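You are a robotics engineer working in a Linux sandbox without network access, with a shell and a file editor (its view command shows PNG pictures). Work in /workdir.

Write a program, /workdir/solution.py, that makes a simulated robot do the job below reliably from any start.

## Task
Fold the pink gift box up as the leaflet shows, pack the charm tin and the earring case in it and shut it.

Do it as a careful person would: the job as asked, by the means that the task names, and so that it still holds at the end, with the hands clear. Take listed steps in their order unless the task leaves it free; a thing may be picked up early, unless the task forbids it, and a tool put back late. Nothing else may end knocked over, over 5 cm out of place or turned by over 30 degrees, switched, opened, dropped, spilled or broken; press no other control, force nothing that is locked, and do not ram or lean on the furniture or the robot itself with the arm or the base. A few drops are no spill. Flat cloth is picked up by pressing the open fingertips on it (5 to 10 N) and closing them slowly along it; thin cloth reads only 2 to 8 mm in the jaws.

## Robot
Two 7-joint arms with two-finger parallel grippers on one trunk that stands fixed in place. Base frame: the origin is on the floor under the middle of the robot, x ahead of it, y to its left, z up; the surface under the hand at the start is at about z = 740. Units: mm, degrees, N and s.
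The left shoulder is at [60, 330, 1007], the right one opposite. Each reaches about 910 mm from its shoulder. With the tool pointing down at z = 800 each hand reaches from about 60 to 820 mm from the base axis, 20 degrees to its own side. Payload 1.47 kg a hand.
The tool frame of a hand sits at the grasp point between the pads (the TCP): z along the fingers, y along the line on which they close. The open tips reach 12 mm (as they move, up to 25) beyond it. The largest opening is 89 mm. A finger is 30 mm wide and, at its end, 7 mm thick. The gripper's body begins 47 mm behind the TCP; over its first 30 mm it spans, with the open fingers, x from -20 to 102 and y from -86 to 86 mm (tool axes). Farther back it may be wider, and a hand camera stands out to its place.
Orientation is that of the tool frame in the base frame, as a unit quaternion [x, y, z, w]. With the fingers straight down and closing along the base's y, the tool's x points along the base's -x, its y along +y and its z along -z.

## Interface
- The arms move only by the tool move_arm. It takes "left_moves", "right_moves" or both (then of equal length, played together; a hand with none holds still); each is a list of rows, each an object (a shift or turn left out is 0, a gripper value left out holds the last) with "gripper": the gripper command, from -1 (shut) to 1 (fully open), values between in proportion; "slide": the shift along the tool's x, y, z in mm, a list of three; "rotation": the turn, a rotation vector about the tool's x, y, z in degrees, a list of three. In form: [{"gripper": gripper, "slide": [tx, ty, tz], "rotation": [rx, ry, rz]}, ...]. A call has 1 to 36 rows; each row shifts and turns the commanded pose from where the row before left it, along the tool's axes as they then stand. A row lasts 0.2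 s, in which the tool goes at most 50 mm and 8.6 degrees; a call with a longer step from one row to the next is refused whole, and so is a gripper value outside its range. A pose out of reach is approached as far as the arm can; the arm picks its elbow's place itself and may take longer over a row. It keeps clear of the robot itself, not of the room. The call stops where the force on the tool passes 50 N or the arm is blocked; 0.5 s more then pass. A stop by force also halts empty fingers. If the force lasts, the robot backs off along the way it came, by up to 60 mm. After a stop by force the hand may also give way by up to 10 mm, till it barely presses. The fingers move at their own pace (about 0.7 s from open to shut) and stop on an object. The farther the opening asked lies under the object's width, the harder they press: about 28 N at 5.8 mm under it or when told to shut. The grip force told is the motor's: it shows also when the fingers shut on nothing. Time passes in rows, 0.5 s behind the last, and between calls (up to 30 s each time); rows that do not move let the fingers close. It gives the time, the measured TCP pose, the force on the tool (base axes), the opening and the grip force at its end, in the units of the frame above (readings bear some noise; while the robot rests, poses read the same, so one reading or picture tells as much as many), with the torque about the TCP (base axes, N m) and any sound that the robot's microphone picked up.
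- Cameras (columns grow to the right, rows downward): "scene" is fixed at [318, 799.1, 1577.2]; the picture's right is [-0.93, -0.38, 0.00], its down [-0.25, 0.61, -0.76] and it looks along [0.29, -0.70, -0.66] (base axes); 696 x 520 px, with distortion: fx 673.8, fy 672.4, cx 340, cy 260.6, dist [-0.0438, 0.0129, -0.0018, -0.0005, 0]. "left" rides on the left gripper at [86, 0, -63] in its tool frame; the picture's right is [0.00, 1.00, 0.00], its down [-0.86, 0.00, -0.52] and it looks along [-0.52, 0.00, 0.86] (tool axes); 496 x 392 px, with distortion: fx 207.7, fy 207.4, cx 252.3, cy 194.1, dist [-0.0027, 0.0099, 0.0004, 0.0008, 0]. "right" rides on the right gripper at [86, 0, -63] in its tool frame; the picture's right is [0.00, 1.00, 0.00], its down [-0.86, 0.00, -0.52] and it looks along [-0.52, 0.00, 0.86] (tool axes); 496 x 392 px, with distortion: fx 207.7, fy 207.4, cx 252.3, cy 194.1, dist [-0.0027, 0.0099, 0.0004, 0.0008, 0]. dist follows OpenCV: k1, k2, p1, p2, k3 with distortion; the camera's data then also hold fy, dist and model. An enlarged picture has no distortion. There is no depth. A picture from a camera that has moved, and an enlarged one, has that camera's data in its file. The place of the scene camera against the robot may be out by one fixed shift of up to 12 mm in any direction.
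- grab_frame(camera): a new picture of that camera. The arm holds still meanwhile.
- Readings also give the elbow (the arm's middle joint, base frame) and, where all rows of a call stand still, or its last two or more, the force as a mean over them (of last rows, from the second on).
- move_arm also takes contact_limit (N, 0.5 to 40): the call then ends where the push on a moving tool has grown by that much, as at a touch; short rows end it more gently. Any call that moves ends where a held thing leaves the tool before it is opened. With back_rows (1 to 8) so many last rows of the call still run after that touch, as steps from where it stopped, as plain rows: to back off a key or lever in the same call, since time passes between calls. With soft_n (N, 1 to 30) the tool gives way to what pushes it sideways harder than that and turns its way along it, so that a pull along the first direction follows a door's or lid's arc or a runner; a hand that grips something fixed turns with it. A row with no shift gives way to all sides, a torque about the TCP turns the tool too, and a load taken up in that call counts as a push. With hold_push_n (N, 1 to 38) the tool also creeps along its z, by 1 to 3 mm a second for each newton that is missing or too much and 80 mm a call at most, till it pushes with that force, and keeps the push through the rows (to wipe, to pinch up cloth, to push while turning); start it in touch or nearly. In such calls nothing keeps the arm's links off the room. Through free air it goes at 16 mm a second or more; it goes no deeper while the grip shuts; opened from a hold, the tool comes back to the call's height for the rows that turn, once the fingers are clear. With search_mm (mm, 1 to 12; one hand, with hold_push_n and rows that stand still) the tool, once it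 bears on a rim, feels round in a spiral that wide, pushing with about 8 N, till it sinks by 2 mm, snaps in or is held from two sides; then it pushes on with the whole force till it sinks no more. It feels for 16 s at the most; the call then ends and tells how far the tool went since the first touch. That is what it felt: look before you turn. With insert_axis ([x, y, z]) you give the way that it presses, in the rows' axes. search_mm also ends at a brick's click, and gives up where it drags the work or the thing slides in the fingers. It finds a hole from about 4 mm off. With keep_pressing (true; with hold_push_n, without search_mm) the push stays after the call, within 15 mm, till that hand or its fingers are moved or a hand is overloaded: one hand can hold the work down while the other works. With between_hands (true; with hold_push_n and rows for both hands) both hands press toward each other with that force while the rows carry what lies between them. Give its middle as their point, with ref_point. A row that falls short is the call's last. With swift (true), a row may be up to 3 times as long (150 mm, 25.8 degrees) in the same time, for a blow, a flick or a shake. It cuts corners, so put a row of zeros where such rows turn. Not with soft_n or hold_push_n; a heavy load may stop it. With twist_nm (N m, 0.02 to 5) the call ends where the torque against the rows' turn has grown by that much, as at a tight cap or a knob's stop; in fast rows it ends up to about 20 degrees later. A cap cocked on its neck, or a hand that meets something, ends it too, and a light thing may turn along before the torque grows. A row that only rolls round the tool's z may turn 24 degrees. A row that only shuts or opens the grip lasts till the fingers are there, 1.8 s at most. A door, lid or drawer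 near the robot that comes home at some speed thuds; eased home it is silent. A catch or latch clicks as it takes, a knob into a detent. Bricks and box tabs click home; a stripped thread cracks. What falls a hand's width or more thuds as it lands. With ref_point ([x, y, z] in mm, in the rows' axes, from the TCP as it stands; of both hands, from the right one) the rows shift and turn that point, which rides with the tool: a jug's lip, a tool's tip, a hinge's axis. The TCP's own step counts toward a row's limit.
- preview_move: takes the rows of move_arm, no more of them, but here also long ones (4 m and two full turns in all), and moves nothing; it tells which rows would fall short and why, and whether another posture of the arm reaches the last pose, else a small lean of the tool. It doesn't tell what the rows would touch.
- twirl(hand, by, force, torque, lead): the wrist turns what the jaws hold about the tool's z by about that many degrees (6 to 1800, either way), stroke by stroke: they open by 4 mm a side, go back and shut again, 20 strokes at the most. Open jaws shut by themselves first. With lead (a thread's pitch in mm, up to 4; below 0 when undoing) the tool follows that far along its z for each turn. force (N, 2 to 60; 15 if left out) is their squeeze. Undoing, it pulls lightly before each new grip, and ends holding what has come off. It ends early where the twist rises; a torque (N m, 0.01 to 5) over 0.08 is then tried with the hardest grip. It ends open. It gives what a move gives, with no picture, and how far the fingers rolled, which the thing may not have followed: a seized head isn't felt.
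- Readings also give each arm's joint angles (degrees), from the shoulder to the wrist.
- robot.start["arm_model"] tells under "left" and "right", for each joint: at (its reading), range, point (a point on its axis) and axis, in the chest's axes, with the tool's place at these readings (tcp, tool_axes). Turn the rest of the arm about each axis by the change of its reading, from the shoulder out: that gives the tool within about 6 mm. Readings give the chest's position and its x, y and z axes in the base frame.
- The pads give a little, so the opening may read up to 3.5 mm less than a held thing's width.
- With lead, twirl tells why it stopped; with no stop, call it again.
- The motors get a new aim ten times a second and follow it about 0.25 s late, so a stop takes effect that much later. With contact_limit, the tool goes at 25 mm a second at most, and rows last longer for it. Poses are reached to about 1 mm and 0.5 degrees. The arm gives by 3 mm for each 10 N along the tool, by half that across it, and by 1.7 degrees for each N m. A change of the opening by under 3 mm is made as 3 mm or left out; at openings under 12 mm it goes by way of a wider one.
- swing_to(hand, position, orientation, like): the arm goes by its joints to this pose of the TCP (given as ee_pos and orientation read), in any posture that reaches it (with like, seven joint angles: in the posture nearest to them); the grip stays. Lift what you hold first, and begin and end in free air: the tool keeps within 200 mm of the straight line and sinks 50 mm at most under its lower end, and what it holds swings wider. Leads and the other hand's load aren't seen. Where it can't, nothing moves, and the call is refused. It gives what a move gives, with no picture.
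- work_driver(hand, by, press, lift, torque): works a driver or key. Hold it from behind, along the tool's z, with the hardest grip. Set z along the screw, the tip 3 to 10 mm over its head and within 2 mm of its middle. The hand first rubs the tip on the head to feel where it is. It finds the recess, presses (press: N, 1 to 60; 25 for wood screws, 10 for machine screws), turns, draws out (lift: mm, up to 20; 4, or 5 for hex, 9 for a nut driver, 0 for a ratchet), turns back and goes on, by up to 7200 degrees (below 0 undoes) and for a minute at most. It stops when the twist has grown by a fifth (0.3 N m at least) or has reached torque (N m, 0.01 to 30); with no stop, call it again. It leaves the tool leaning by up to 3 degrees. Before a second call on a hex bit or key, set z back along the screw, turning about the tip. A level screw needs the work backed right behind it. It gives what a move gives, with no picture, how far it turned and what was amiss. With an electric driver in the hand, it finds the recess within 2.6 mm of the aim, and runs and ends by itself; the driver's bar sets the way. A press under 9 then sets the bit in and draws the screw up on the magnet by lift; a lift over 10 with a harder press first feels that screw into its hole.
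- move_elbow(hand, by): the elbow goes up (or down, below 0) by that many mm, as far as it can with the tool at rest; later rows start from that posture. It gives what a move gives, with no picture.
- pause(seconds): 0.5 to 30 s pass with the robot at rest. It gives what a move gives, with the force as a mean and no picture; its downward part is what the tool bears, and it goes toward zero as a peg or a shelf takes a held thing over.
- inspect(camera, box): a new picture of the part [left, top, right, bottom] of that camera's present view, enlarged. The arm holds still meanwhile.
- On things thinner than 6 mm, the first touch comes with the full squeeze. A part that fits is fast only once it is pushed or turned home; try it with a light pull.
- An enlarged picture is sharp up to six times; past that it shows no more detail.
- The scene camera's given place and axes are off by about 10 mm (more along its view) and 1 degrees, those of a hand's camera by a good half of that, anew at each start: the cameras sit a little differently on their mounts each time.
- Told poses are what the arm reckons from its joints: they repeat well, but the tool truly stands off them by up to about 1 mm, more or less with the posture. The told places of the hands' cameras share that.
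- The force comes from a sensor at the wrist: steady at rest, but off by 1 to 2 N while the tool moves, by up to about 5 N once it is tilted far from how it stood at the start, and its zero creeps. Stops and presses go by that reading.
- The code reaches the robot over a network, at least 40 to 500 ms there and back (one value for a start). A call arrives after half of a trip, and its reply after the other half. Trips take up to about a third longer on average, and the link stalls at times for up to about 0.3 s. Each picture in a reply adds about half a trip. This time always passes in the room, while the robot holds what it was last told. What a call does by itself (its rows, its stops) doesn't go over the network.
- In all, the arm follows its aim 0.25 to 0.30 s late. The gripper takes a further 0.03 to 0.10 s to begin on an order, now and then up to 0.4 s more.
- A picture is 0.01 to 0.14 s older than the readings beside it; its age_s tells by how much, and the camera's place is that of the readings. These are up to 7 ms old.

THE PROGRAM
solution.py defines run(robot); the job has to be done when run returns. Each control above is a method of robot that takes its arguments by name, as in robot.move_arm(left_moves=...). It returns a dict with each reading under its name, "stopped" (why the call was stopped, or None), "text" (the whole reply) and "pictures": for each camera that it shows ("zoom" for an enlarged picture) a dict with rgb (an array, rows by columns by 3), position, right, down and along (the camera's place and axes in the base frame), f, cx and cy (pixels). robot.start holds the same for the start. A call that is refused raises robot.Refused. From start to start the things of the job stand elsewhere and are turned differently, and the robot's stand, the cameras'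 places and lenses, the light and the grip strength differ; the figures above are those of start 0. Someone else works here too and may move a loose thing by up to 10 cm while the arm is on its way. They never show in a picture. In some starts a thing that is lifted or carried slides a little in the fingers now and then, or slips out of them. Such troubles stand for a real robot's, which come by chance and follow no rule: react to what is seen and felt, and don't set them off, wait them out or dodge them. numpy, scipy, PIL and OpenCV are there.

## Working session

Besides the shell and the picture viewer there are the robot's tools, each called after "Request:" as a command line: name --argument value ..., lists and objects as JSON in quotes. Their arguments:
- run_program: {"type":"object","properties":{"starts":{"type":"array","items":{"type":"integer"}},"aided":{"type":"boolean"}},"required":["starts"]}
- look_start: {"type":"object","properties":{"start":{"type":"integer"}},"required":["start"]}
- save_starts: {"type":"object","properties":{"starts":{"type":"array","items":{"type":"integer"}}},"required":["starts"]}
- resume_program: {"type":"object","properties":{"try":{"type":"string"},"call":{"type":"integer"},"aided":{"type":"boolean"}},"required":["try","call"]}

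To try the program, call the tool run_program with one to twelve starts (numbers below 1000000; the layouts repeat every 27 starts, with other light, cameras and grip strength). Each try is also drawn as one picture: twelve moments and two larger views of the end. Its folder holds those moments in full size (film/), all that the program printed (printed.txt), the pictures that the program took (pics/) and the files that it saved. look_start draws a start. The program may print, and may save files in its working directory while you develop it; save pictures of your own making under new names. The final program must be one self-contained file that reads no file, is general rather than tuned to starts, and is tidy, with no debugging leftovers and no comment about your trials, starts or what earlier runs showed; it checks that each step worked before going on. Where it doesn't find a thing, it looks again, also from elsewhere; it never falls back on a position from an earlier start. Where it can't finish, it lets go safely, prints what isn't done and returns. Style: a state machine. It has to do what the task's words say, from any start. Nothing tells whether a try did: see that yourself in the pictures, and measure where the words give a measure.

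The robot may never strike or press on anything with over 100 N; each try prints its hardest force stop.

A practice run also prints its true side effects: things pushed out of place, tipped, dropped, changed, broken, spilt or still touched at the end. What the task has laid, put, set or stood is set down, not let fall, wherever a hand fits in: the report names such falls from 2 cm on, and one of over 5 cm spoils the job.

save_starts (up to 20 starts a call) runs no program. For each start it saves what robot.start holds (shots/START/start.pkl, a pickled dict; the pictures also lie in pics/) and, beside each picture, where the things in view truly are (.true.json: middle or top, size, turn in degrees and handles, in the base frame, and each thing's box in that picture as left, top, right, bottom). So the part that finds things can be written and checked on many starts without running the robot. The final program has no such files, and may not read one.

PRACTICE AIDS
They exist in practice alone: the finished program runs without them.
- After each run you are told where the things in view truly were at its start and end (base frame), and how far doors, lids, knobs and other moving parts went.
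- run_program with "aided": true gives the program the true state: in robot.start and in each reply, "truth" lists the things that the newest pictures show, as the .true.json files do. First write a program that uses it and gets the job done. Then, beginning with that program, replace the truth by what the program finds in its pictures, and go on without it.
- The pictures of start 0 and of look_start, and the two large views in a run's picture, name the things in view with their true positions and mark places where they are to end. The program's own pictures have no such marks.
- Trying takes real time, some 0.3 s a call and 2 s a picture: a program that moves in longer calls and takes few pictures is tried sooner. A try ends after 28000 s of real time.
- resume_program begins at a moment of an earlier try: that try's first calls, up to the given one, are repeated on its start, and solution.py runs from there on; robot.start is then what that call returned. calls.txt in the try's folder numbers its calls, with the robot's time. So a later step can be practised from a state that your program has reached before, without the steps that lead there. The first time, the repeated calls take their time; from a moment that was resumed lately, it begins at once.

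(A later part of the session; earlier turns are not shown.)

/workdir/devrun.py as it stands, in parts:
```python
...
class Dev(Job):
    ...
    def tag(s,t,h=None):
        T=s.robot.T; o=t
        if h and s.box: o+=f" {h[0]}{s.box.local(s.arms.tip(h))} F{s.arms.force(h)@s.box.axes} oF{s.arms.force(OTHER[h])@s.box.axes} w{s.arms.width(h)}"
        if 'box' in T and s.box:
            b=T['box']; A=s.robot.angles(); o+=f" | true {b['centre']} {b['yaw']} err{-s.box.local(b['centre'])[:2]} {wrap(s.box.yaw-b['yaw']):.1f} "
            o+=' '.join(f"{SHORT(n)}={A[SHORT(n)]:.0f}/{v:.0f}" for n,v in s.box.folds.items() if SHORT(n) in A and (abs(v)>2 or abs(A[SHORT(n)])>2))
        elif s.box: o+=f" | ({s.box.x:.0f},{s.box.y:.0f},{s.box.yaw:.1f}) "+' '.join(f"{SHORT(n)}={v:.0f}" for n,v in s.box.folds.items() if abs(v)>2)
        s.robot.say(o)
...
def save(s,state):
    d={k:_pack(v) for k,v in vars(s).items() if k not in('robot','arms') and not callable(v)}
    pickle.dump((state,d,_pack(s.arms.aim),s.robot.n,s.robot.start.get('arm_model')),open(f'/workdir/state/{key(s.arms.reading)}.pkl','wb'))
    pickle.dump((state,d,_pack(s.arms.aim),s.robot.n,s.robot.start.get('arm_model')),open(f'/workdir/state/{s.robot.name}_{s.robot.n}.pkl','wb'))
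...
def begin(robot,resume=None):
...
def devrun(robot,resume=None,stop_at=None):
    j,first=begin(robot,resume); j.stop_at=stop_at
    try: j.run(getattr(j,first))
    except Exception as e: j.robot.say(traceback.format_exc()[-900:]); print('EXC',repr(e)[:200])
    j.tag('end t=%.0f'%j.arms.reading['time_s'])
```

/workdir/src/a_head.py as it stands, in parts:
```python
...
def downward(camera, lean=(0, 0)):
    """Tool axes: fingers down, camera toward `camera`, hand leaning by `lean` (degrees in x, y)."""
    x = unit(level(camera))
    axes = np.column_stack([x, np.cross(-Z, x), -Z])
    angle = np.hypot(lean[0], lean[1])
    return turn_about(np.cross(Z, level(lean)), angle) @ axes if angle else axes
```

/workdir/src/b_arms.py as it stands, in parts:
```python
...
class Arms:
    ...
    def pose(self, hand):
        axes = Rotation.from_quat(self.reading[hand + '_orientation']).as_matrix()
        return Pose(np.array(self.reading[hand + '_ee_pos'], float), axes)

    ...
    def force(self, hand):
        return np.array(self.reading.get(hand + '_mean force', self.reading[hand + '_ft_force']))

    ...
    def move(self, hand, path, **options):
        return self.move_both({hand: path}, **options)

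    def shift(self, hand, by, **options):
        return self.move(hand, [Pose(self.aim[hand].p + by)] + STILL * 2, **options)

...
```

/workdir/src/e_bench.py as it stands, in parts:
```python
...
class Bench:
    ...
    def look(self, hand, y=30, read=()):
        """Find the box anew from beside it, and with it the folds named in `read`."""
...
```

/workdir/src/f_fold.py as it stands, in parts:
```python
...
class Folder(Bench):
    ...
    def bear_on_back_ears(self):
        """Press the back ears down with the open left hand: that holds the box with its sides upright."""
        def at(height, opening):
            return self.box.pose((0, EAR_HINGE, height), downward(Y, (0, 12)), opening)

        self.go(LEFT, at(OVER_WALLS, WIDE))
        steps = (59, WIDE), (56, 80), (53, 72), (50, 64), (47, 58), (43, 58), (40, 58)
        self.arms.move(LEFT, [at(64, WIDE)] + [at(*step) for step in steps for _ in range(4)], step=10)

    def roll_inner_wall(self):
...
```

```bash
cd /workdir; cat src/g_carry.py src/h_job.py
```

```text
# ---------------------------------------------------------------------------------- carrying

GRIP_HEIGHT = 4.0


class Carrier(Folder):
    """Finding, taking and setting down the tin and the case."""

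    def __init__(self, robot):
        super().__init__(robot)
        self.seen = {}
        self.in_hand = dict.fromkeys(HANDS)

    def note_items(self, views):
        for item in (TIN, CASE):
            sightings = [seen for view in views if (seen := find_item(view, item))]
            if sightings:
                self.seen[item] = min(sightings, key=lambda seen: seen.misfit)

    def floor_at(self, point):
        base = np.abs(self.box.local(point)[:2]) < (HALF_WIDTH, HALF_DEPTH)
        return CARD if base.all() else 0

    def search(self, item):
        """Look for an item from over its last place, and then from over all parts of the table."""
        spots = [np.array([x, y, TABLE]) for x in (560, 700) for y in (-380, -130, 130, 380)]
        if item in self.seen:
            last = self.seen.pop(item).p
            spots = [last] + sorted(spots, key=lambda spot: np.linalg.norm(spot - last))
        for spot in spots:
            hand = LEFT if spot[1] > self.box.y else RIGHT
            self.go(OTHER[hand], REST[OTHER[hand]])
            self.go(hand, camera_pose(hand, level(spot) + (40, 0, TABLE + 340)))
            seen = find_item(self.view(hand), item, self.floor_at(spot))
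            if seen:
                self.seen[item] = seen
                return
        raise Trouble(f'the {item.name} is not to be seen')

    @staticmethod
    def grasp(hand, item, seen):
        """The pose that takes an item across its width, with the camera away from the robot."""
        camera = unit(level(seen.p - SHOULDER[hand]))
        if item.length > item.width:
            length = turn_z(seen.heading) @ X
            camera = length * np.sign(length @ camera)
        return Pose(seen.p + Z * (GRIP_HEIGHT + finger_reach(item.width)), downward(camera), item.width + 22)

    def take(self, hand, item):
        arms = self.arms
        for _ in range(4):
            expected = self.seen[item]
            grasp = self.grasp(hand, item, expected)
            self.go(hand, grasp._replace(p=grasp.p + Z * 55))
            seen = find_item(self.view(hand), item, self.floor_at(expected.p))
            if not seen:
                self.search(item)
                continue
            self.seen[item] = seen
            if np.linalg.norm(seen.p - expected.p) < 12 and seen.misfit < 10:
                break
        else:
            raise Trouble(f'the {item.name} is not where it was seen')
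        grasp = self.grasp(hand, item, seen)
        arms.move(hand, [grasp._replace(p=grasp.p + Z * 30)] + STILL)
        if not arms.move(hand, [grasp], touch=6):
            raise Trouble(f'a finger came down on the {item.name}')
        arms.grip(hand, SHUT)
        self.in_hand[hand] = item
        self.check_grip(hand)

    def check_grip(self, hand):
        item = self.in_hand[hand]
        if abs(self.arms.width(hand) - item.width + 1) > 5:
            raise Trouble(f'the {item.name} is not in the fingers')

    def carry(self, hand, path, **options):
        self.arms.move(hand, path + STILL, carrying=True, **options)
        self.check_grip(hand)

    def carry_to(self, hand, point, height, axes=None):
        """Bring the held item over a point, with its foot `height` over the table."""
        lift = GRIP_HEIGHT + finger_reach(self.in_hand[hand].width)
        self.carry(hand, [Pose(level(point) + Z * (TABLE + height + lift), axes)], step=25, turn=6)

    def offset_in_hand(self, hand):
        """How far the held item's middle is from the fingers', as the hand's camera sees it."""
        item, tcp = self.in_hand[hand], self.arms.pose(hand).p
        foot = tcp[2] - TABLE - GRIP_HEIGHT - finger_reach(item.width)
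        seen = find_item(self.view(hand), item, foot)
        along = self.arms.aim[hand].axes[:, 0]
        return along * ((seen.p - tcp) @ along) if seen else np.zeros(3)

    def set_down(self, hand):
        """Lower the held item until the table or the box bears it, and let it go."""
        arms, item = self.arms, self.in_hand[hand]
        floor = self.floor_at(arms.aim[hand].p)
        foot = arms.aim[hand].p * (1, 1, 0) + Z * (TABLE + floor)
        lowest = foot + Z * (finger_reach(item.width) + 0.5)
        arms.move(hand, [Pose(lowest + Z * 14)], touch=4, carrying=True)
        self.check_grip(hand)
        arms.move(hand, [Pose(lowest)], step=2, touch=3, carrying=True)
        if arms.pose(hand).p[2] - lowest[2] > 15:
            raise Trouble(f'the {item.name} came down on something')
        arms.grip(hand, item.width + 10)
        self.in_hand[hand] = None
        self.seen[item] = Sighting(foot, bearing(arms.aim[hand].axes[:, 0]), 0)
        arms.move(hand, [Pose(lowest + Z * 75)], step=20)


# ----------------------------------------------------------------------------------- the job

DRAG_MIDDLE, DRAG_SPAN, DRAG_GAIN = np.array([0.0, 30.0, CARD]), 90.0, 1.15
CLEARANCE = 100.0
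PLACES = {TIN: (LEFT, np.array([38.0, 3.0, CARD])), CASE: (RIGHT, np.array([-31.0, 3.0, CARD]))}
MOST_TRIES = 4


def between(start, goal, shift, turn):
    """The box after a part of its shift and of its turn from `start` to `goal`."""
    yaw = start.yaw + wrap(goal.yaw - start.yaw) * turn
    middle = start.place(DRAG_MIDDLE) * (1 - shift) + goal.place(DRAG_MIDDLE) * shift
    x, y, _ = middle - turn_z(yaw) @ DRAG_MIDDLE
    return Box(x, y, wrap(yaw), start.folds)


def next_drag(start, goal):
    """The parts of the way to `goal` that one drag covers."""
    way = np.linalg.norm(goal.place(DRAG_MIDDLE) - start.place(DRAG_MIDDLE))
    return min(DRAG_GAIN, 120 / max(way, 1)), min(DRAG_GAIN, 60 / max(abs(wrap(goal.yaw - start.yaw)), 1))


def clearance(point, boxes):
    outlines = (panel.outline.astype(np.float32) for panel in PANELS.values())
    hull = cv2.convexHull(np.concatenate(list(outlines)))
    return min(-cv2.pointPolygonTest(hull, tuple(box.local(point)[:2]), True) for box in boxes)


class Job(Carrier):
    """The state machine. Each state does a step, checks it, and returns the next state."""

    def __init__(self, robot):
        super().__init__(robot)
        self.folding_place = self.packing_place = None
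        self.drags = 0

    def survey(self):
        """Find the blank, the table's edge and the items, and fit the hand cameras on the blank."""
        for hand in HANDS:
            self.arms.swing(hand, REST[hand])
        views = [self.view(camera) for camera in HANDS + ('scene',)]
        self.box = locate(views, Box(550, 0, 0), np.arange(0, 360, 5))
        views.pop()
        for hand in HANDS:
            out, middle = OUTWARD[hand], self.box.place((0, 45, 320))
            middle = middle + out * max(0, -80 - middle @ out)
            for offset, camera, lean in ((X * 50 + out * 70, X, 18), (out * 130, out, 0), (out * -60, -out, 0)):
                self.go(hand, camera_pose(hand, middle + offset, camera, lean))
                views.append(self.view(hand))
            self.go(hand, REST[hand])
        self.box, share = fit(views, self.box, mounts=self.mounts, reaches=(14, 10, 5, 3, 2))
        if share < 0.8:
            raise Trouble('the flat blank is not to be seen')
        self.note_items(views)
        edge = table_edge(views)
        self.folding_place = Box(np.clip(edge + 115, 440, max(505, edge + 85)), 0, -90)
        self.packing_place = Box(max(505, edge + 95), -20, 0)
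        return self.clear_space

    def space_needed(self):
        """Places that the blank and the box will pass through."""
        boxes = [self.box]
        for _ in range(5):
            start = boxes[-1]
            shift, turn = np.minimum(next_drag(start, self.folding_place), 1)
            boxes += [between(start, self.folding_place, shift * part, turn * part) for part in (0.25, 0.5, 0.75, 1)]
        return boxes + [between(self.folding_place, self.packing_place, part, part) for part in np.linspace(0, 1, 7)]

    def clear_space(self):
        """Set aside an item that lies where the blank or the hands will go."""
        needed = self.space_needed()
        for item in PLACES:
            if item not in self.seen:
                self.search(item)
        for item, other in ((TIN, CASE), (CASE, TIN)):
            if clearance(self.seen[item].p, needed) > CLEARANCE:
                continue
            hand = LEFT if self.seen[item].p[1] > self.seen[other].p[1] else RIGHT
            spots = [np.array([x, y * OUTWARD[hand][1], TABLE]) for x in range(int(self.packing_place.x), 730, 15)
                     for y in range(200, 441, 15)]
            spots = [spot for spot in spots if np.linalg.norm(spot - self.seen[other].p) > 120]
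            spot = max(spots, key=lambda spot: 10 * min(clearance(spot, needed), CLEARANCE + 15)
                       - np.linalg.norm(spot - self.seen[item].p))
            if clearance(spot, needed) < clearance(self.seen[item].p, needed) + 10:
                continue
            self.take(hand, item)
            self.carry_to(hand, self.seen[item].p, 14)
            self.carry_to(hand, spot, 14)
            self.set_down(hand)
            self.go(hand, REST[hand])
        return self.place_blank

    def place_blank(self):
        """Drag the blank with two fingertips until its front end overhangs the table's edge."""
        hand = LEFT if self.box.y > 0 else RIGHT
        self.go(OTHER[hand], self.beside(OTHER[hand]))
        self.look(hand)
        start, goal = self.box, self.folding_place
        if np.linalg.norm(start.origin - goal.origin) < 10 and abs(wrap(start.yaw - goal.yaw)) < 4:
            return self.fold_sides
        self.drags += 1
        if self.drags > 12:
            raise Trouble('the blank does not follow the fingers')
        shift, turn = next_drag(start, goal)
        way = [between(start, goal, shift * part, turn * part) for part in np.linspace(0, 1, 5)]
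        paths = {}
        for hand in HANDS:
            outward = OUTWARD[hand] @ way[2].axes
            paths[hand] = []
            for box in way:
                point = box.place(DRAG_MIDDLE + outward * DRAG_SPAN)
                back = level(SHOULDER[hand] - point)
                lean = unit(back) * np.clip((np.linalg.norm(back) - 600) / 4.7, 0, 28)
                paths[hand].append(on_surface(point, downward(box.axes @ outward, lean)))
        self.press({hand: path[0] for hand, path in paths.items()}, 10)
        self.arms.move_both({hand: [pose._replace(p=pose.p + self.arms.aim[hand].p - path[0].p) for pose in path[1:]]
                             + STILL for hand, path in paths.items()}, step=5.5)
        self.arms.move_both({hand: [Pose(self.arms.aim[hand].p + Z * 40)] for hand in HANDS}, step=15)
        self.box = between(start, goal, shift / DRAG_GAIN, turn / DRAG_GAIN)
        return self.place_blank

    def fold_up(self, hand, name, middle, length, top, rest):
        """Raise a panel that the other hand holds, and check that it stays near `rest` degrees."""
        panel = PANELS[name]
        hinge = panel.hinge + middle
        if self.box.folds[name] < 20:
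            self.lift_edge(hand, hinge, panel.outward, length)
        self.sweep(hand, hinge, panel.outward, length, top, rest - 15)
        self.box = self.box.folded({name: rest})
        self.look(hand, max(hinge[1] - 40, 30), [name])
        if self.box.folds[name] < rest - 15:
            raise Trouble(f'the {name} is not up')

    def fold_sides(self):
        for hand in (RIGHT, LEFT):
            if self.box.folds[hand + ' side'] < 50:
                self.hold_flat(OTHER[hand])
                self.fold_up(hand, hand + ' side', 0 * Y, 51, 136, 69)
        return self.fold_ears

    def fold_ears(self):
        for hand in (LEFT, RIGHT):
            ears = {FRONT: hand + ' front ear', BACK: hand + ' back ear'}
            due = {end: name for end, name in ears.items() if self.box.folds[name] < 60}
            if not due:
                continue
            self.hold_flat(OTHER[hand])
            for end in due:
                self.sweep_ear(hand, end, 160 if end == FRONT else 179)
            self.box = self.box.folded({hand + ' side': 55, **{name: 85 + 6 * end for end, name in due.items()}})
            self.look(hand, read=[hand + ' side', *due.values()])
            if min(self.box.folds[name] for name in due.values()) < 60:
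                raise Trouble(f'a {hand} ear is not folded in')
        self.stand_sides()
        self.box = self.box.folded({hand + ' side': 69 for hand in HANDS})
        self.go(LEFT, self.beside(LEFT))
        self.look(RIGHT)
        return self.roll_front_wall

    def roll_front_wall(self):
        self.hold(LEFT, (-48, 20, CARD), -X, (-15, 0), force=20)
        self.crease_front_wall()
        self.bear_on_back_ears()
        self.roll_inner_wall()
        clicks = self.press_tabs_home()
        self.arms.grip(RIGHT, 30)
        self.arms.grip(RIGHT, 50)
        self.box = self.box.folded({'front wall': 90, 'wall top': 80, 'inner wall': 100,
                                    **{f'{hand} {part}': 90 for hand in HANDS for part in ('side', 'front ear')}})
        self.go(LEFT, self.beside(LEFT))
        self.look(RIGHT)
        if clicks < 2:
            raise Trouble('the tabs are not in their slots')
        return self.fold_wings

    def fold_wings(self):
        for hand in (RIGHT, LEFT):
            if self.box.folds[hand + ' wing'] < 75:
                self.hold_flat(OTHER[hand], 190)
                self.fold_up(hand, hand + ' wing', WING_MIDDLE * Y, 42.6, 176, 90)
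        return self.turn_box

    def turn_box(self):
        """Turn the box side-on, where one hand reaches its front and the other its lid."""
        self.go(LEFT, REST[LEFT])
        self.look(RIGHT)
        self.carry_by_front_wall(self.packing_place.folded(self.box.folds))
        self.go(RIGHT, self.beside(RIGHT))
        self.look(LEFT, 90)
        return self.fold_flap

    def fold_flap(self):
        """The flap is overbent only a little: its spring against the front wall keeps the lid shut."""
        self.hold(RIGHT, (0, 165, CARD), X, (0, -18), y=200)
        self.fold_up(LEFT, 'flap', 0 * X, 43.4, 120, 60)
        return self.raise_back_wall

    def raise_back_wall(self):
        self.hold_front_wall()
        self.lift_lid_by_flap()
        self.headroom = OVER_LID
        self.crease_back_wall()
        self.box = self.box.folded({'back wall': 46, 'lid': 4})
        self.look(LEFT, 60, ['back wall'])
        if self.box.folds['back wall'] < 35:
            raise Trouble('the back wall is not up')
        return self.pack

    def pack(self):
        for item, (hand, place) in PLACES.items():
            self.go(OTHER[hand], REST[OTHER[hand]])
            self.take(hand, item)
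            start, axes = self.seen[item].p, self.box.axes @ downward(X)
            self.carry_to(hand, start, 14)
            gate = self.box.place((165, 0, 0) if hand == LEFT else (place[0], -140, 0))
            if hand == LEFT:
                self.carry_to(hand, (gate[0], start[1]), 14, axes)
            self.carry_to(hand, gate, 14, axes)
            self.carry_to(hand, gate, 68)
            target = self.box.place(place) - self.offset_in_hand(hand)
            self.carry_to(hand, target, 68)
            self.set_down(hand)
            self.look(hand)
        return self.shut_lid

    def shut_lid(self):
        self.hold_front_wall()
        self.lower_lid()
        self.tuck_flap()
        self.headroom = OVER_WALLS
        self.box = self.box.folded({'back wall': 89, 'lid': 92, 'flap': 88})
        self.go(RIGHT, REST[RIGHT])
        self.look(LEFT, 0, ['lid'])
        self.go(LEFT, REST[LEFT])
        return None

    def run(self, state):
        while state:
            state = state()


def run(robot):
    job = Job(robot)
    job.run(job.survey)
```

```bash
cd /workdir; ls runs/044_start21/pics | tail -8; ls runs/044_start21 runs/044_start21/film; sed 's/true \[[^]]*\]//' logs/001.txt | cut -c1-230 | tail -14; nproc; free -g | head -2
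```

```text
137_right.json
137_right.png
141_right.json
141_right.png
153_zoom.json
153_zoom.png
158_zoom.json
158_zoom.png
runs/044_start21:
calls.txt
film
film.png
pics
printed.txt
solution.py

runs/044_start21/film:
00_0s.png
01_21s.png
02_45s.png
03_63s.png
04_84s.png
05_108s.png
06_125s.png
07_156s.png
08_186s.png
09_222s.png
10_268s.png
11_317s.png
104 stand_sides |  -91.0 err[-0.   0.5] -0.2 RS=70/54 RFE=81/80 RBE=91/90 LS=70/61 LFE=79/78 LBE=90/90
107 look 0.97 |  -91.0 err[-0.8 -0.3] -0.4 RS=70/70 RFE=81/80 RBE=91/90 LS=70/70 LFE=79/78 LBE=90/90
107 == fold_ears -> roll_front_wall |  -91.0 err[-0.8 -0.3] -0.4 RS=70/70 RFE=81/80 RBE=91/90 LS=70/70 LFE=79/78 LBE=90/90
110 press r[126.2  28.2 186.7] F[ 0.6 -0.1 -0.3] oF[-1.9 -3.1 19.4] w0.0 |  -91.0 err[-0.8 -0.3] -0.4 RS=70/70 RFE=81/80 RBE=91/90 LS=70/70 LFE=79/78 LBE=90/90
111 look 0.88 |  -91.0 err[-0.6 -0.2] -0.4 RS=70/70 RFE=81/80 RBE=91/90 LS=70/71 LFE=79/78 LBE=90/90
115 crease_front_wall r[  17.9 -157.8   29.5] F[ 0.5  0.  -0.3] oF[-1.  -1.7 18.3] w0.0 |  -91.0 err[-1.6 -1.2] -0.4 FW=42/0 RS=69/70 RFE=81/80 RBE=91/90 LS=68/71 LFE=79/78 LBE=90/90
117 bear_on_back_ears l[-0.2 64.1 41.3] F[ 0.3 -0.3  5.4] oF[ 0.4  0.2 -0.3] w58.0 |  -91.0 err[-0.6 -0.2] -0.4 FW=38/0 RS=92/70 RFE=88/80 RBE=90/90 LS=92/71 LFE=88/78 LBE=90/90
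118 down l[ 0.7 65.1 40.4] F[-0.1  0.   8.5] oF[ 0.4  0.2 -0.3] w58.8 |  -91.0 err[-0.6 -0.2] -0.4 FW=38/0 RS=92/70 RFE=88/80 RBE=89/90 LS=92/71 LFE=88/78 LBE=89/90
119 down l[ 0.4 64.  35.5] F[-0.2 -0.1  7. ] oF[ 0.4  0.3 -0.4] w59.5 |  -91.0 err[-0.6 -0.2] -0.4 FW=38/0 RS=92/70 RFE=88/80 RBE=91/90 LS=92/71 LFE=88/78 LBE=90/90
120 down l[ 0.5 64.7 34.9] F[-0.6 -0.4  8.7] oF[ 0.4  0.3 -0.4] w60.3 |  -91.0 err[-0.6 -0.2] -0.4 FW=38/0 RS=92/70 RFE=88/80 RBE=90/90 LS=92/71 LFE=88/78 LBE=90/90
122 down l[ 1.3 65.7 33.2] F[ 0.3 -0.1 11.1] oF[ 0.4  0.2 -0.4] w60.3 |  -91.0 err[-0.6 -0.2] -0.4 FW=38/0 RS=92/70 RFE=88/80 RBE=90/90 LS=92/71 LFE=88/78 LBE=90/90
123 down l[ 1.5 65.6 30.5] F[ 0.4 -0.  11.4] oF[ 0.4  0.2 -0.4] w61.1 |  -91.0 err[-0.6 -0.2] -0.4 FW=38/0 RS=92/70 RFE=88/80 RBE=91/90 LS=92/71 LFE=88/78 LBE=92/90
124 down l[-0.7 63.5 21.7] F[-0.2 -0.4  1.1] oF[ 0.4  0.2 -0.4] w59.5 |  -91.0 err[3.3 0.9] -0.4 FW=38/0 RS=73/70 RFE=81/80 RBE=97/90 LS=73/71 LFE=79/78 LBE=96/90
125 down l[-0.7 63.8 19.8] F[-0.8 -0.5  3.6] oF[ 0.3  0.2 -0.5] w59.5 |  -91.0 err[3.3 0.9] -0.4 FW=38/0 RS=74/70 RFE=81/80 RBE=97/90 LS=75/71 LFE=79/78 LBE=96/90
2
               total        used        free      shared  buff/cache   available
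Mem:               3           0           3           0           0           3
```

```bash
cd /workdir; sed 's/true \[[^]]*\]//' logs/000.txt | cut -c1-250 | tail -22; grep -n "def roll" -A32 steps.py | head -120
```

```text
111 press r[125.3  26.3 186.8] F[ 0.4  0.1 -0.1] oF[ 0.  -3.6 24.6] w0.0 |  -91.0 err[-1.4  0.2] -0.1 RS=70/70 RFE=74/80 RBE=77/78 LS=70/70 LFE=78/78 LBE=79/79
112 look 0.86 |  -91.0 err[-1.5  0.5] -0.1 RS=70/70 RFE=74/80 RBE=77/78 LS=70/70 LFE=78/78 LBE=79/79
116 crease_front_wall r[  17.4 -158.3   28.7] F[ 0.4 -0.1 -0.3] oF[ 0.4 -2.5 23.9] w0.0 |  -91.0 err[-1.5 -0.5] -0.1 FW=42/0 RS=67/70 RFE=80/80 RBE=77/78 LS=68/70 LFE=78/78 LBE=79/79
118 bear_on_back_ears l[ 2.1 70.7 41.7] F[0.5 0.3 5. ] oF[ 0.5 -0.2 -0.6] w58.0 |  -91.0 err[0.5 1.5] -0.1 FW=38/0 RS=92/70 RFE=88/80 RBE=76/78 LS=89/70 LFE=85/78 LBE=79/79
121 roll_inner_wall r[ 17.3 -65.3  13.6] F[ 0.1 -0.2 -0.4] oF[ 0.2 -0.2  0.2] w6.0 |  -89.0 err[   0.  -128.5] -2.1 FW=40/0 RS=70/70 RFE=77/80 RBE=80/78 LS=70/70 LFE=78/78 LBE=79/79
136 press_tabs_home l[-48.8 -62.6  98.7] F[ 0.3 -0.3  0.1] oF[ 0.5 -0.2 -0.6] w0.0 |  -89.0 err[   1.  -129.5] -2.1 FW=38/0 RS=70/70 RFE=77/80 RBE=80/78 LS=70/70 LFE=78/78 LBE=79/79
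141 look TROUBLE the box is not to be seen as it should be |  -89.0 err[   1.1 -133.5] -2.1 FW=41/90 WT=0/80 IW=0/100 RS=70/90 RFE=77/90 RBE=80/78 LS=70/90 LFE=78/90 LBE=78/79
141 roll_front_wall TROUBLE the box is not to be seen as it should be |  -89.0 err[   1.1 -133.5] -2.1 FW=41/90 WT=0/80 IW=0/100 RS=70/90 RFE=77/90 RBE=80/78 LS=70/90 LFE=78/90 LBE=78/79
141 Traceback (most recent call last):
  File "<string>", line 91, in devrun
  File "/workdir/src/h_job.py", line 243, in run
    state = state()
  File "<string>", line 35, in f
  File "/workdir/src/h_job.py", line 171, in roll_front_wall
    self.look(RIGHT)
    ~~~~~~~~~^^^^^^^
  File "<string>", line 35, in f
  File "/workdir/src/e_bench.py", line 69, in look
    raise Trouble('the box is not to be seen as it should be')
<run_path>.Trouble: the box is not to be seen as it should be

141 end t=362 |  -89.0 err[   1.1 -133.5] -2.1 FW=41/90 WT=0/80 IW=0/100 RS=70/90 RFE=77/90 RBE=80/78 LS=70/90 LFE=78/90 LBE=78/79
125:    def roll(s,h,x=15,lam=25,r=35,ims=None):
126-        def shot():
127-            if ims is not None: ims.append(s.b.zoom(h,(60,60,420,360))['rgb'])
128-        s.go(h,[s.finger(h,x,on_corner(*chain(a,5,5,r),lam),lam,0) for a in np.arange(40,91,10)]+STILL); s.say('90',h)
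129-        for bs in ((15,25,35),(45,55)):
130-            s.go(h,[s.finger(h,x,on_corner(*chain(90,b,8,r),lam),lam,0) for b in bs]+STILL); s.say('top',h)
131-        s.go(h,[s.finger(h,x,on_corner(*chain(90,55,8,r),lam),lam,w) for w in np.linspace(4,52,9)]+STILL); s.say('open',h); shot()
132-        s.go(h,[s.finger(h,x,on_corner(*chain(90,b,10,r),lam),lam,52) for b in (60,70,80)]+STILL); s.say('flat',h); shot()
133-        for cs_ in((10,20,30),(40,50,60),(68,76,83)):
134-            wp=[]
135-            for c in cs_:
136-                lean=lam*max(0,1-c/70); p=on_corner(*chain(90,90,c,r),lean)
137-                wp+=[s.finger(h,x,p,lean,(p[0]+68)/cs(lean)[0])]*2
138-            s.go(h,wp+STILL); s.say(f'in {s.b.last[h+"_width"]}',h); shot()
139-        s.go(h,[s.finger(h,x,(-58.4,18),0,9.4)[:2]+(gcmd(7),)]*5); s.say(f'shut {s.b.last[h+"_width"]}',h); shot()
140-        s.go(h,[(None,None,gcmd(30))]*4); s.say('open',h); s.go(h,[s.rise(h,100)]); s.say('free',h)
141-    def wing(s,h):
142-        g=SG[h]
143-        s.go(h,[s.rise(h,90),s.P((g*135,194,90),ori(g*X),-1),s.P((g*135,194,90),ori(Y))])
144-        s.hold(OTHER[h],-g*35,190,n=25)
145-        s.lift(h,(g*77.05,194),g*X,42.6)
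146-        s.sweep(h,(g*77.05,194),g*X,43,176,back=70)
147-        s.go(h,[s.rise(h,90)])
148-    def turn(s,h,c,yaw):
149-        R=ori(SG[h]*X); Q=lambda z,w: s.P((25,-63.2,z),R,gcmd(w),ext(w))
150-        s.go(h,[s.rise(h,90),Q(90,35),Q(25,35)]); s.go(h,[Q(25,9)[:2]+(-1,)]*4); s.say('grip',h)
151-        s.o=np.array([c[0],c[1],740.]); s.B=rz(yaw)
152-        s.go(h,[Q(26,9)[:2]],step=15,turn=5); s.say('turned',h)
153-        s.go(h,[(None,None,gcmd(35))]*3); s.go(h,[s.rise(h,100)]); s.find()
154-    def flap(s,h='left',top=120):
155-        o=OTHER[h]
156-        s.go(h,[s.rise(h,100),s.P((0,300,100),ori(X),-1)])
157-        s.hold(o,0,165,n=25,cam=X,leanv=(0,-18))
```

```bash
cd /workdir; python3 -c "
from PIL import Image
a=Image.open('runs/044_start21/pics/153_zoom.png');b=Image.open('runs/044_start21/pics/158_zoom.png');print(a.size)
c=Image.new('RGB',(a.width*2,a.height));c.paste(a,(0,0));c.paste(b,(a.width,0));c.save('my/clampz.png')"
```

```text
(496, 388)
```

View /workdir/my/clampz.png

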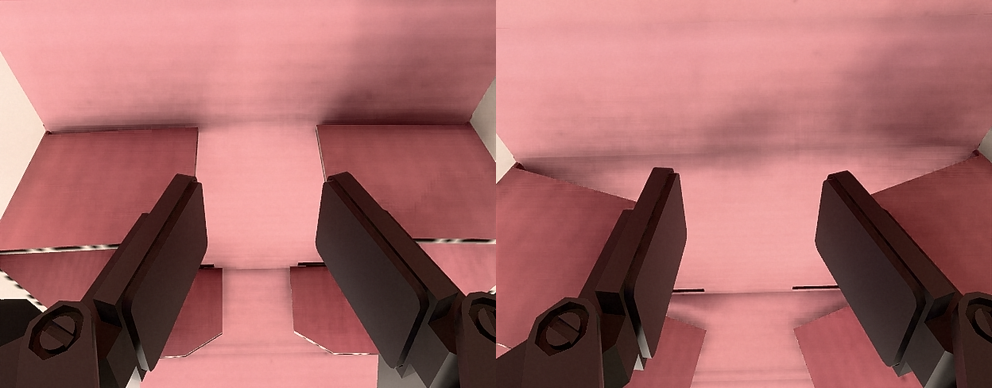

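```bash
cd /workdir; cat > solution.py <<'E'
exec(open('/workdir/devrun.py').read())
def run(robot):
    j,_=begin(robot,'001_107')
    def at(height, opening): return j.box.pose((0, EAR_HINGE, height), downward(Y, (0, 12)), opening)
    for final in (66,74,84):
        j.go(LEFT, at(OVER_WALLS, WIDE))
        steps=[(z,WIDE+(final-WIDE)*p) for z,p in ((59,0),(56,.28),(53,.55),(50,.8),(47,1),(43,1))]
        j.arms.move(LEFT, [at(64, WIDE)] + [at(*step) for step in steps for _ in range(4)], step=10)
        j.tag(f'final {final} z43',LEFT)
        for z in range(39,14,-4):
            j.arms.move(LEFT,[at(z,final)]*2+STILL*2); j.tag(f'z{z}',LEFT)
            f=j.arms.force(LEFT)[2]
            if z==31: j.robot.inspect(camera='left',box=[110,130,400,360])
            if f>22 or (z<36 and f<4): break
        j.arms.shift(LEFT,Z*50)
        j.look(RIGHT)
E
```

```text
(no output)
```

Request:
resume_program --try "runs/044_start21" --call 107 --aided true

```text
start 21: the program crashed; ended at 333 s after 40 calls; force stops 0; side effects: none; picture: runs/045_start21/film.png
truly, at the start (base frame, mm): pink gift box middle [529.0, 27.0, 741.0], turned -97.0 degrees; charm tin middle [531.0, 275.0, 748.0], turned 51.0 degrees; pink gift box inside top [531.0, 27.0, 743.0], turned -97.0 degrees; earring case middle [484.0, -339.0, 748.0], turned -147.0 degrees; pink gift box left front ear middle [451.0, 144.0, 741.0], turned to -0.0 degrees (shut 90.0, open 0.0); pink gift box right front ear middle [424.0, -68.0, 741.0], turned to -0.0 degrees (shut 90.0, open 0.0); pink gift box left side middle [543.0, 133.0, 741.0], turned to -0.0 degrees (shut 90.0, open 0.0); pink gift box wall top middle [409.0, 42.0, 741.0], turned to -0.0 degrees (shut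 90.0, open 0.0); pink gift box right side middle [516.0, -80.0, 741.0], turned to -0.0 degrees (shut 90.0, open 0.0); pink gift box front wall middle [438.0, 38.0, 741.0], turned to -0.0 degrees (shut 90.0, open 0.0); pink gift box inner wall middle [381.0, 45.0, 741.0], turned to -0.0 degrees (shut 90.0, open 0.0); pink gift box right back ear middle [607.0, -91.0, 741.0], turned to 0.0 degrees (shut 90.0, open 0.0); pink gift box left back ear middle [634.0, 121.0, 741.0], turned to 0.0 degrees (shut 90.0, open 0.0); pink gift box back wall middle [621.0, 15.0, 741.0], turned to -0.0 degrees (shut 90.0, open 0.0); pink gift box right lid wing middle [698.0, -91.0, 741.0], turned to 0.0 degrees (shut 90.0, open 0.0); pink gift box left lid wing middle [722.0, 99.0, 741.0], turned to 0.0 degrees (shut 90.0, open 0.0)
truly, at the end (base frame, mm): pink gift box middle [440.0, 0.0, 742.0], turned -91.0 degrees; charm tin middle [551.0, 379.0, 748.0], turned 51.0 degrees; pink gift box inside top [441.0, 0.0, 743.0], turned -91.0 degrees; earring case middle [484.0, -339.0, 748.0], turned -147.0 degrees; pink gift box left back ear middle [504.0, 62.0, 775.0], turned to 90.0 degrees (shut 90.0, open 0.0); pink gift box right back ear middle [501.0, -65.0, 775.0], turned to 90.9 degrees (shut 90.0, open 0.0); pink gift box back wall middle [532.0, -2.0, 742.0], turned to 0.1 degrees (shut 90.0, open 0.0); pink gift box left side middle [442.0, 90.0, 766.0], turned to 70.1 degrees (shut 90.0, open 0.0); pink gift box right side middle [437.0, -90.0, 766.0], turned to 70.5 degrees (shut 90.0, open 0.0); pink gift box lid middle [619.0, -5.0, 742.0], turned to -0.0 degrees (shut 90.0, open 0.0); pink gift box right front ear middle [370.0, -61.0, 775.0], turned to 80.6 degrees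 (shut 90.0, open 0.0); pink gift box left front ear middle [372.0, 65.0, 775.0], turned to 78.5 degrees (shut 90.0, open 0.0); pink gift box left lid wing middle [624.0, 91.0, 742.0], turned to 0.0 degrees (shut 90.0, open 0.0); pink gift box right lid wing middle [619.0, -101.0, 742.0], turned to 0.0 degrees (shut 90.0, open 0.0); pink gift box front wall middle [347.0, 2.0, 742.0], turned to -0.1 degrees (shut 90.0, open 0.0); pink gift box wall top middle [318.0, 3.0, 741.0], turned to -0.0 degrees (shut 90.0, open 0.0)
truly, parts that move: pink gift box left front ear turns from 90 (shut) to 0 (open) degrees: -0 at the start, -1.2 to 152 on the way, 78.5 at the end; pink gift box right front ear turns from 90 (shut) to 0 (open) degrees: -0 at the start, -0.9 to 155.7 on the way, 80.6 at the end; pink gift box left side turns from 90 (shut) to 0 (open) degrees: -0 at the start, -0 to 92.1 on the way, 70.1 at the end; pink gift box wall top turns from 90 (shut) to 0 (open) degrees: -0 at the start, -0 to -0 on the way, -0 at the end; pink gift box right side turns from 90 (shut) to 0 (open) degrees: -0 at the start, -0 to 92.1 on the way, 70.5 at the end; pink gift box front wall turns from 90 (shut) to 0 (open) degrees: -0 at the start, -0.8 to 0.1 on the way, -0.1 at the end; pink gift box inner wall turns from 90 (shut) to 0 (open) degrees: -0 at the start, -0 to -0 on the way, -0 at the end; pink gift box right back ear turns from 90 (shut) to 0 (open) degrees: 0 at the start, -0.9 to 172 on the way, 90.9 at the end
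log 002
Traceback (most recent call last):
  File "solution.py", line 16, in run
    j.look(RIGHT)
    ~~~~~~^^^^^^^
  File "<string>", line 35, in f
  File "/workdir/src/e_bench.py", line 69, in look
    raise Trouble('the box is not to be seen as it should be')
<run_path>.Trouble: the box is not to be seen as it should be
```

```bash
cd /workdir; sed 's/true \[[^]]*\]//' logs/002.txt | cut -c1-200 | sed 's/oF\[[^]]*\]//; s#/[0-9]*##g'
```

```text
109 final 66 z43 l[-0.3 64.2 44.2] F[ 0.2 -0.1  4.1]  w66.3 |  -91.0 err[-0.8 -0.3] -0.4 RS=90 RFE=81 RBE=91 LS=90 LFE=79 LBE=90
110 z39 l[-0.2 64.1 41.6] F[ 0.3 -0.4  6.5]  w67.6 |  -91.0 err[-0.8 -0.3] -0.4 RS=92 RFE=81 RBE=91 LS=92 LFE=79 LBE=90
111 z35 l[ 0.5 64.9 39. ] F[0.2 0.5 9. ]  w68.4 |  -91.0 err[-0.8 -0.3] -0.4 RS=92 RFE=81 RBE=90 LS=92 LFE=79 LBE=90
112 z31 l[ 1.1 66.2 36.8] F[ 0.2  0.3 11. ]  w68.9 |  -91.0 err[-0.8 -0.3] -0.4 RS=92 RFE=81 RBE=90 LS=92 LFE=79 LBE=90
114 z27 l[ 0.7 66.5 33.3] F[-0.   1.7 11.7]  w69.2 |  -91.0 err[-0.8 -0.3] -0.4 RS=92 RFE=81 RBE=92 LS=92 LFE=79 LBE=90
115 z23 l[-0.6 64.1 25. ] F[-0.8  0.6  6.3]  w68.1 |  -91.0 err[-0.8 -0.3] -0.4 RS=74 RFE=81 RBE=97 LS=92 LFE=79 LBE=92
116 z19 l[-1.1 64.4 21.9] F[-1.5 -0.1  6.2]  w68.4 |  -91.0 err[-0.8 -0.3] -0.4 RS=77 RFE=81 RBE=97 LS=92 LFE=79 LBE=92
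117 z15 l[-1.3 64.5 18.1] F[-1.5 -0.   6.7]  w68.4 |  -91.0 err[-0.8 -0.3] -0.4 RS=78 RFE=81 RBE=98 LS=92 LFE=79 LBE=94
118    stop stopped in row 3 (left hand): the held thing left the tool; the comman
120 look 0.72 |  -91.0 err[-1.4 -0.4] -0.5 RS=70 RFE=81 RBE=91 LS=70 LFE=79 LBE=90
122 final 74 z43 l[ 0.4 62.6 45.5] F[ 0.3 -0.   4.2]  w74.9 |  -91.0 err[-1.4 -0.4] -0.5 RS=88 RFE=81 RBE=90 LS=88 LFE=79 LBE=90
123 z39 l[ 0.3 63.3 41.7] F[ 0.2 -0.5  4.2]  w75.7 |  -91.0 err[-1.4 -0.4] -0.5 RS=91 RFE=81 RBE=89 LS=91 LFE=79 LBE=88
124 z35 l[ 0.3 63.6 40.4] F[-0.8 -0.9  8.6]  w76.4 |  -91.0 err[-1.4 -0.4] -0.5 RS=92 RFE=81 RBE=89 LS=92 LFE=79 LBE=88
125 z31 l[ 1.6 64.6 38.7] F[-0.  -0.7 11.5]  w76.4 |  -91.0 err[-1.4 -0.4] -0.5 RS=92 RFE=81 RBE=88 LS=92 LFE=79 LBE=88
127 z27 l[ 1.5 64.5 35.4] F[ 0.2  0.3 11.2]  w77.2 |  -91.0 err[-1.4 -0.4] -0.5 RS=92 RFE=81 RBE=88 LS=92 LFE=79 LBE=88
128 z23 l[ 0.9 65.  30.5] F[ 0.2  0.7 10. ]  w78.5 |  -91.0 err[-1.4 -0.4] -0.5 RS=92 RFE=81 RBE=88 LS=92 LFE=79 LBE=88
129 z19 l[ 0.8 65.3 26.1] F[0.1 1.  9.2]  w78.8 |  -91.0 err[-1.4 -0.4] -0.5 RS=92 RFE=81 RBE=88 LS=92 LFE=79 LBE=88
130 z15 l[ 1.3 63.5 21. ] F[0.4 0.6 7.5]  w78.5 |  -91.0 err[-1.4 -0.4] -0.5 RS=92 RFE=81 RBE=90 LS=92 LFE=79 LBE=89
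131    stop stopped in row 3 (left hand): the held thing left the tool; the comman
134 look 0.70 |  -91.0 err[-0.5 -0.5] -0.5 RS=70 RFE=81 RBE=91 LS=70 LFE=79 LBE=90
136 final 84 z43 l[ 0.3 63.4 45. ] F[ 0.4 -0.1  4. ]  w85.3 |  -91.0 err[-0.5 -0.5] -0.5 RS=86 RFE=81 RBE=90 LS=87 LFE=79 LBE=88
137 z39 l[ 0.5 63.4 42.4] F[0.4 0.3 5.1]  w86.1 |  -91.0 err[-0.5 -0.5] -0.5 RS=88 RFE=81 RBE=89 LS=89 LFE=79 LBE=88
138 z35 l[ 0.8 64.1 39.7] F[-0.5 -0.3  6.9]  w86.8 |  -91.0 err[-0.5 -0.5] -0.5 RS=91 RFE=81 RBE=88 LS=92 LFE=79 LBE=87
139 z31 l[-0.2 65.3 38.6] F[-3.  -1.  11.6]  w87.6 |  -91.0 err[-0.5 -0.5] -0.5 RS=92 RFE=81 RBE=88 LS=92 LFE=79 LBE=87
141 z27 l[ 2.1 64.6 34.5] F[-3.3 -0.9 14.1]  w87.6 |  -91.0 err[-0.5 -0.5] -0.5 RS=92 RFE=81 RBE=88 LS=92 LFE=79 LBE=87
142 z23 l[ 1.5 65.  30.1] F[0.3 0.1 8.9]  w88.4 |  -91.0 err[-0.5 -0.5] -0.5 RS=92 RFE=81 RBE=88 LS=92 LFE=79 LBE=87
143 z19 l[ 1.  65.1 25.9] F[0.3 0.3 8.8]  w88.9 |  -91.0 err[-0.5 -0.5] -0.5 RS=92 RFE=81 RBE=88 LS=92 LFE=79 LBE=87
144 z15 l[ 1.3 64.2 20.2] F[0.3 0.4 7.1]  w88.4 |  -91.0 err[-0.5 -0.5] -0.5 RS=92 RFE=81 RBE=89 LS=92 LFE=79 LBE=88
145    stop stopped in row 3 (left hand): the held thing left the tool; the comman
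147 look TROUBLE the box is not to be seen as it should be |  -91.0 err[-0.5 -0.5] -0.5 RS=70 RFE=81 RBE=91 LS=70 LFE=78 LBE=90
```

```bash
cd /workdir; python3 - <<'E'
import re
p='src/f_fold.py'; s=open(p).read()
s=s.replace("""        steps = (59, WIDE), (56, 80), (53, 72), (50, 64), (47, 58), (43, 58), (40, 58)
        self.arms.move(LEFT, [at(64, WIDE)] + [at(*step) for step in steps for _ in range(4)], step=10)
""","""        steps = (59, WIDE), (56, 85), (53, 81), (50, 78), (45, 75), (39, 75), (34, 75), (29, 75)
        self.arms.move(LEFT, [at(64, WIDE)] + [at(*step) for step in steps for _ in range(3)] + STILL * 2, step=10)
""")
open(p,'w').write(s)
E
cat > solution.py <<'E'
exec(open('/workdir/devrun.py').read())
def run(robot): devrun(robot,resume='001_107')
E
cat > lg <<'E'
#!/bin/bash
f=logs/$(printf %03d $((10#$1))).txt
sed 's/true \[[^]]*\]//' $f | tail -${2:-60} | cut -c1-${3:-230}
E
chmod +x lg
```

```text
(no output)
```

Request:
resume_program --try "runs/044_start21" --call 107 --aided true

```text
start 21: the program ran to its end; ended at 351 s after 33 calls; force stops 0; side effects: none; picture: runs/046_start21/film.png
truly, at the start (base frame, mm): pink gift box middle [529.0, 27.0, 741.0], turned -97.0 degrees; charm tin middle [531.0, 275.0, 748.0], turned 51.0 degrees; pink gift box inside top [531.0, 27.0, 743.0], turned -97.0 degrees; earring case middle [484.0, -339.0, 748.0], turned -147.0 degrees; pink gift box left front ear middle [451.0, 144.0, 741.0], turned to -0.0 degrees (shut 90.0, open 0.0); pink gift box right front ear middle [424.0, -68.0, 741.0], turned to -0.0 degrees (shut 90.0, open 0.0); pink gift box left side middle [543.0, 133.0, 741.0], turned to -0.0 degrees (shut 90.0, open 0.0); pink gift box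 wall top middle [409.0, 42.0, 741.0], turned to -0.0 degrees (shut 90.0, open 0.0); pink gift box right side middle [516.0, -80.0, 741.0], turned to -0.0 degrees (shut 90.0, open 0.0); pink gift box front wall middle [438.0, 38.0, 741.0], turned to -0.0 degrees (shut 90.0, open 0.0); pink gift box inner wall middle [381.0, 45.0, 741.0], turned to -0.0 degrees (shut 90.0, open 0.0); pink gift box right back ear middle [607.0, -91.0, 741.0], turned to 0.0 degrees (shut 90.0, open 0.0); pink gift box left back ear middle [634.0, 121.0, 741.0], turned to 0.0 degrees (shut 90.0, open 0.0); pink gift box back wall middle [621.0, 15.0, 741.0], turned to -0.0 degrees (shut 90.0, open 0.0); pink gift box right lid wing middle [698.0, -91.0, 741.0], turned to 0.0 degrees (shut 90.0, open 0.0); pink gift box left lid wing middle [722.0, 99.0, 741.0], turned to 0.0 degrees (shut 90.0, open 0.0)
truly, at the end (base frame, mm): pink gift box middle [427.0, 6.0, 742.0], turned -91.0 degrees; charm tin middle [551.0, 379.0, 748.0], turned 51.0 degrees; pink gift box inside top [429.0, 6.0, 743.0], turned -91.0 degrees; earring case middle [484.0, -339.0, 748.0], turned -147.0 degrees; pink gift box left back ear middle [491.0, 69.0, 775.0], turned to 89.5 degrees (shut 90.0, open 0.0); pink gift box left side middle [428.0, 97.0, 766.0], turned to 70.2 degrees (shut 90.0, open 0.0); pink gift box right back ear middle [489.0, -58.0, 775.0], turned to 90.4 degrees (shut 90.0, open 0.0); pink gift box right side middle [426.0, -84.0, 766.0], turned to 70.5 degrees (shut 90.0, open 0.0); pink gift box left front ear middle [359.0, 70.0, 775.0], turned to 79.0 degrees (shut 90.0, open 0.0); pink gift box right front ear middle [358.0, -56.0, 775.0], turned to 80.9 degrees (shut 90.0, open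 0.0); pink gift box inner wall middle [352.0, 7.0, 801.0], turned to 41.5 degrees (shut 90.0, open 0.0); pink gift box wall top middle [330.0, 8.0, 785.0], turned to 54.8 degrees (shut 90.0, open 0.0); pink gift box back wall middle [519.0, 5.0, 742.0], turned to 0.1 degrees (shut 90.0, open 0.0); pink gift box front wall middle [344.0, 7.0, 762.0], turned to 51.6 degrees (shut 90.0, open 0.0); pink gift box left lid wing middle [610.0, 100.0, 742.0], turned to 0.0 degrees (shut 90.0, open 0.0); pink gift box right lid wing middle [608.0, -92.0, 742.0], turned to 0.0 degrees (shut 90.0, open 0.0)
truly, parts that move: pink gift box left front ear turns from 90 (shut) to 0 (open) degrees: -0 at the start, -0 to 90.1 on the way, 79 at the end; pink gift box right front ear turns from 90 (shut) to 0 (open) degrees: -0 at the start, -0 to 90.1 on the way, 80.9 at the end; pink gift box left side turns from 90 (shut) to 0 (open) degrees: -0 at the start, -0 to 92 on the way, 70.2 at the end; pink gift box wall top turns from 90 (shut) to 0 (open) degrees: -0 at the start, -0 to 94.4 on the way, 54.8 at the end; pink gift box right side turns from 90 (shut) to 0 (open) degrees: -0 at the start, -0 to 92 on the way, 70.5 at the end; pink gift box front wall turns from 90 (shut) to 0 (open) degrees: -0 at the start, -0 to 90.2 on the way, 51.6 at the end; pink gift box inner wall turns from 90 (shut) to 0 (open) degrees: -0 at the start, -0 to 71.5 on the way, 41.5 at the end; pink gift box right back ear turns from 90 (shut) to 0 (open) degrees: 0 at the start, 0 to 118.3 on the way, 90.4 at the end
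log 003
EXC Trouble('the box is not to be seen as it should be')
```

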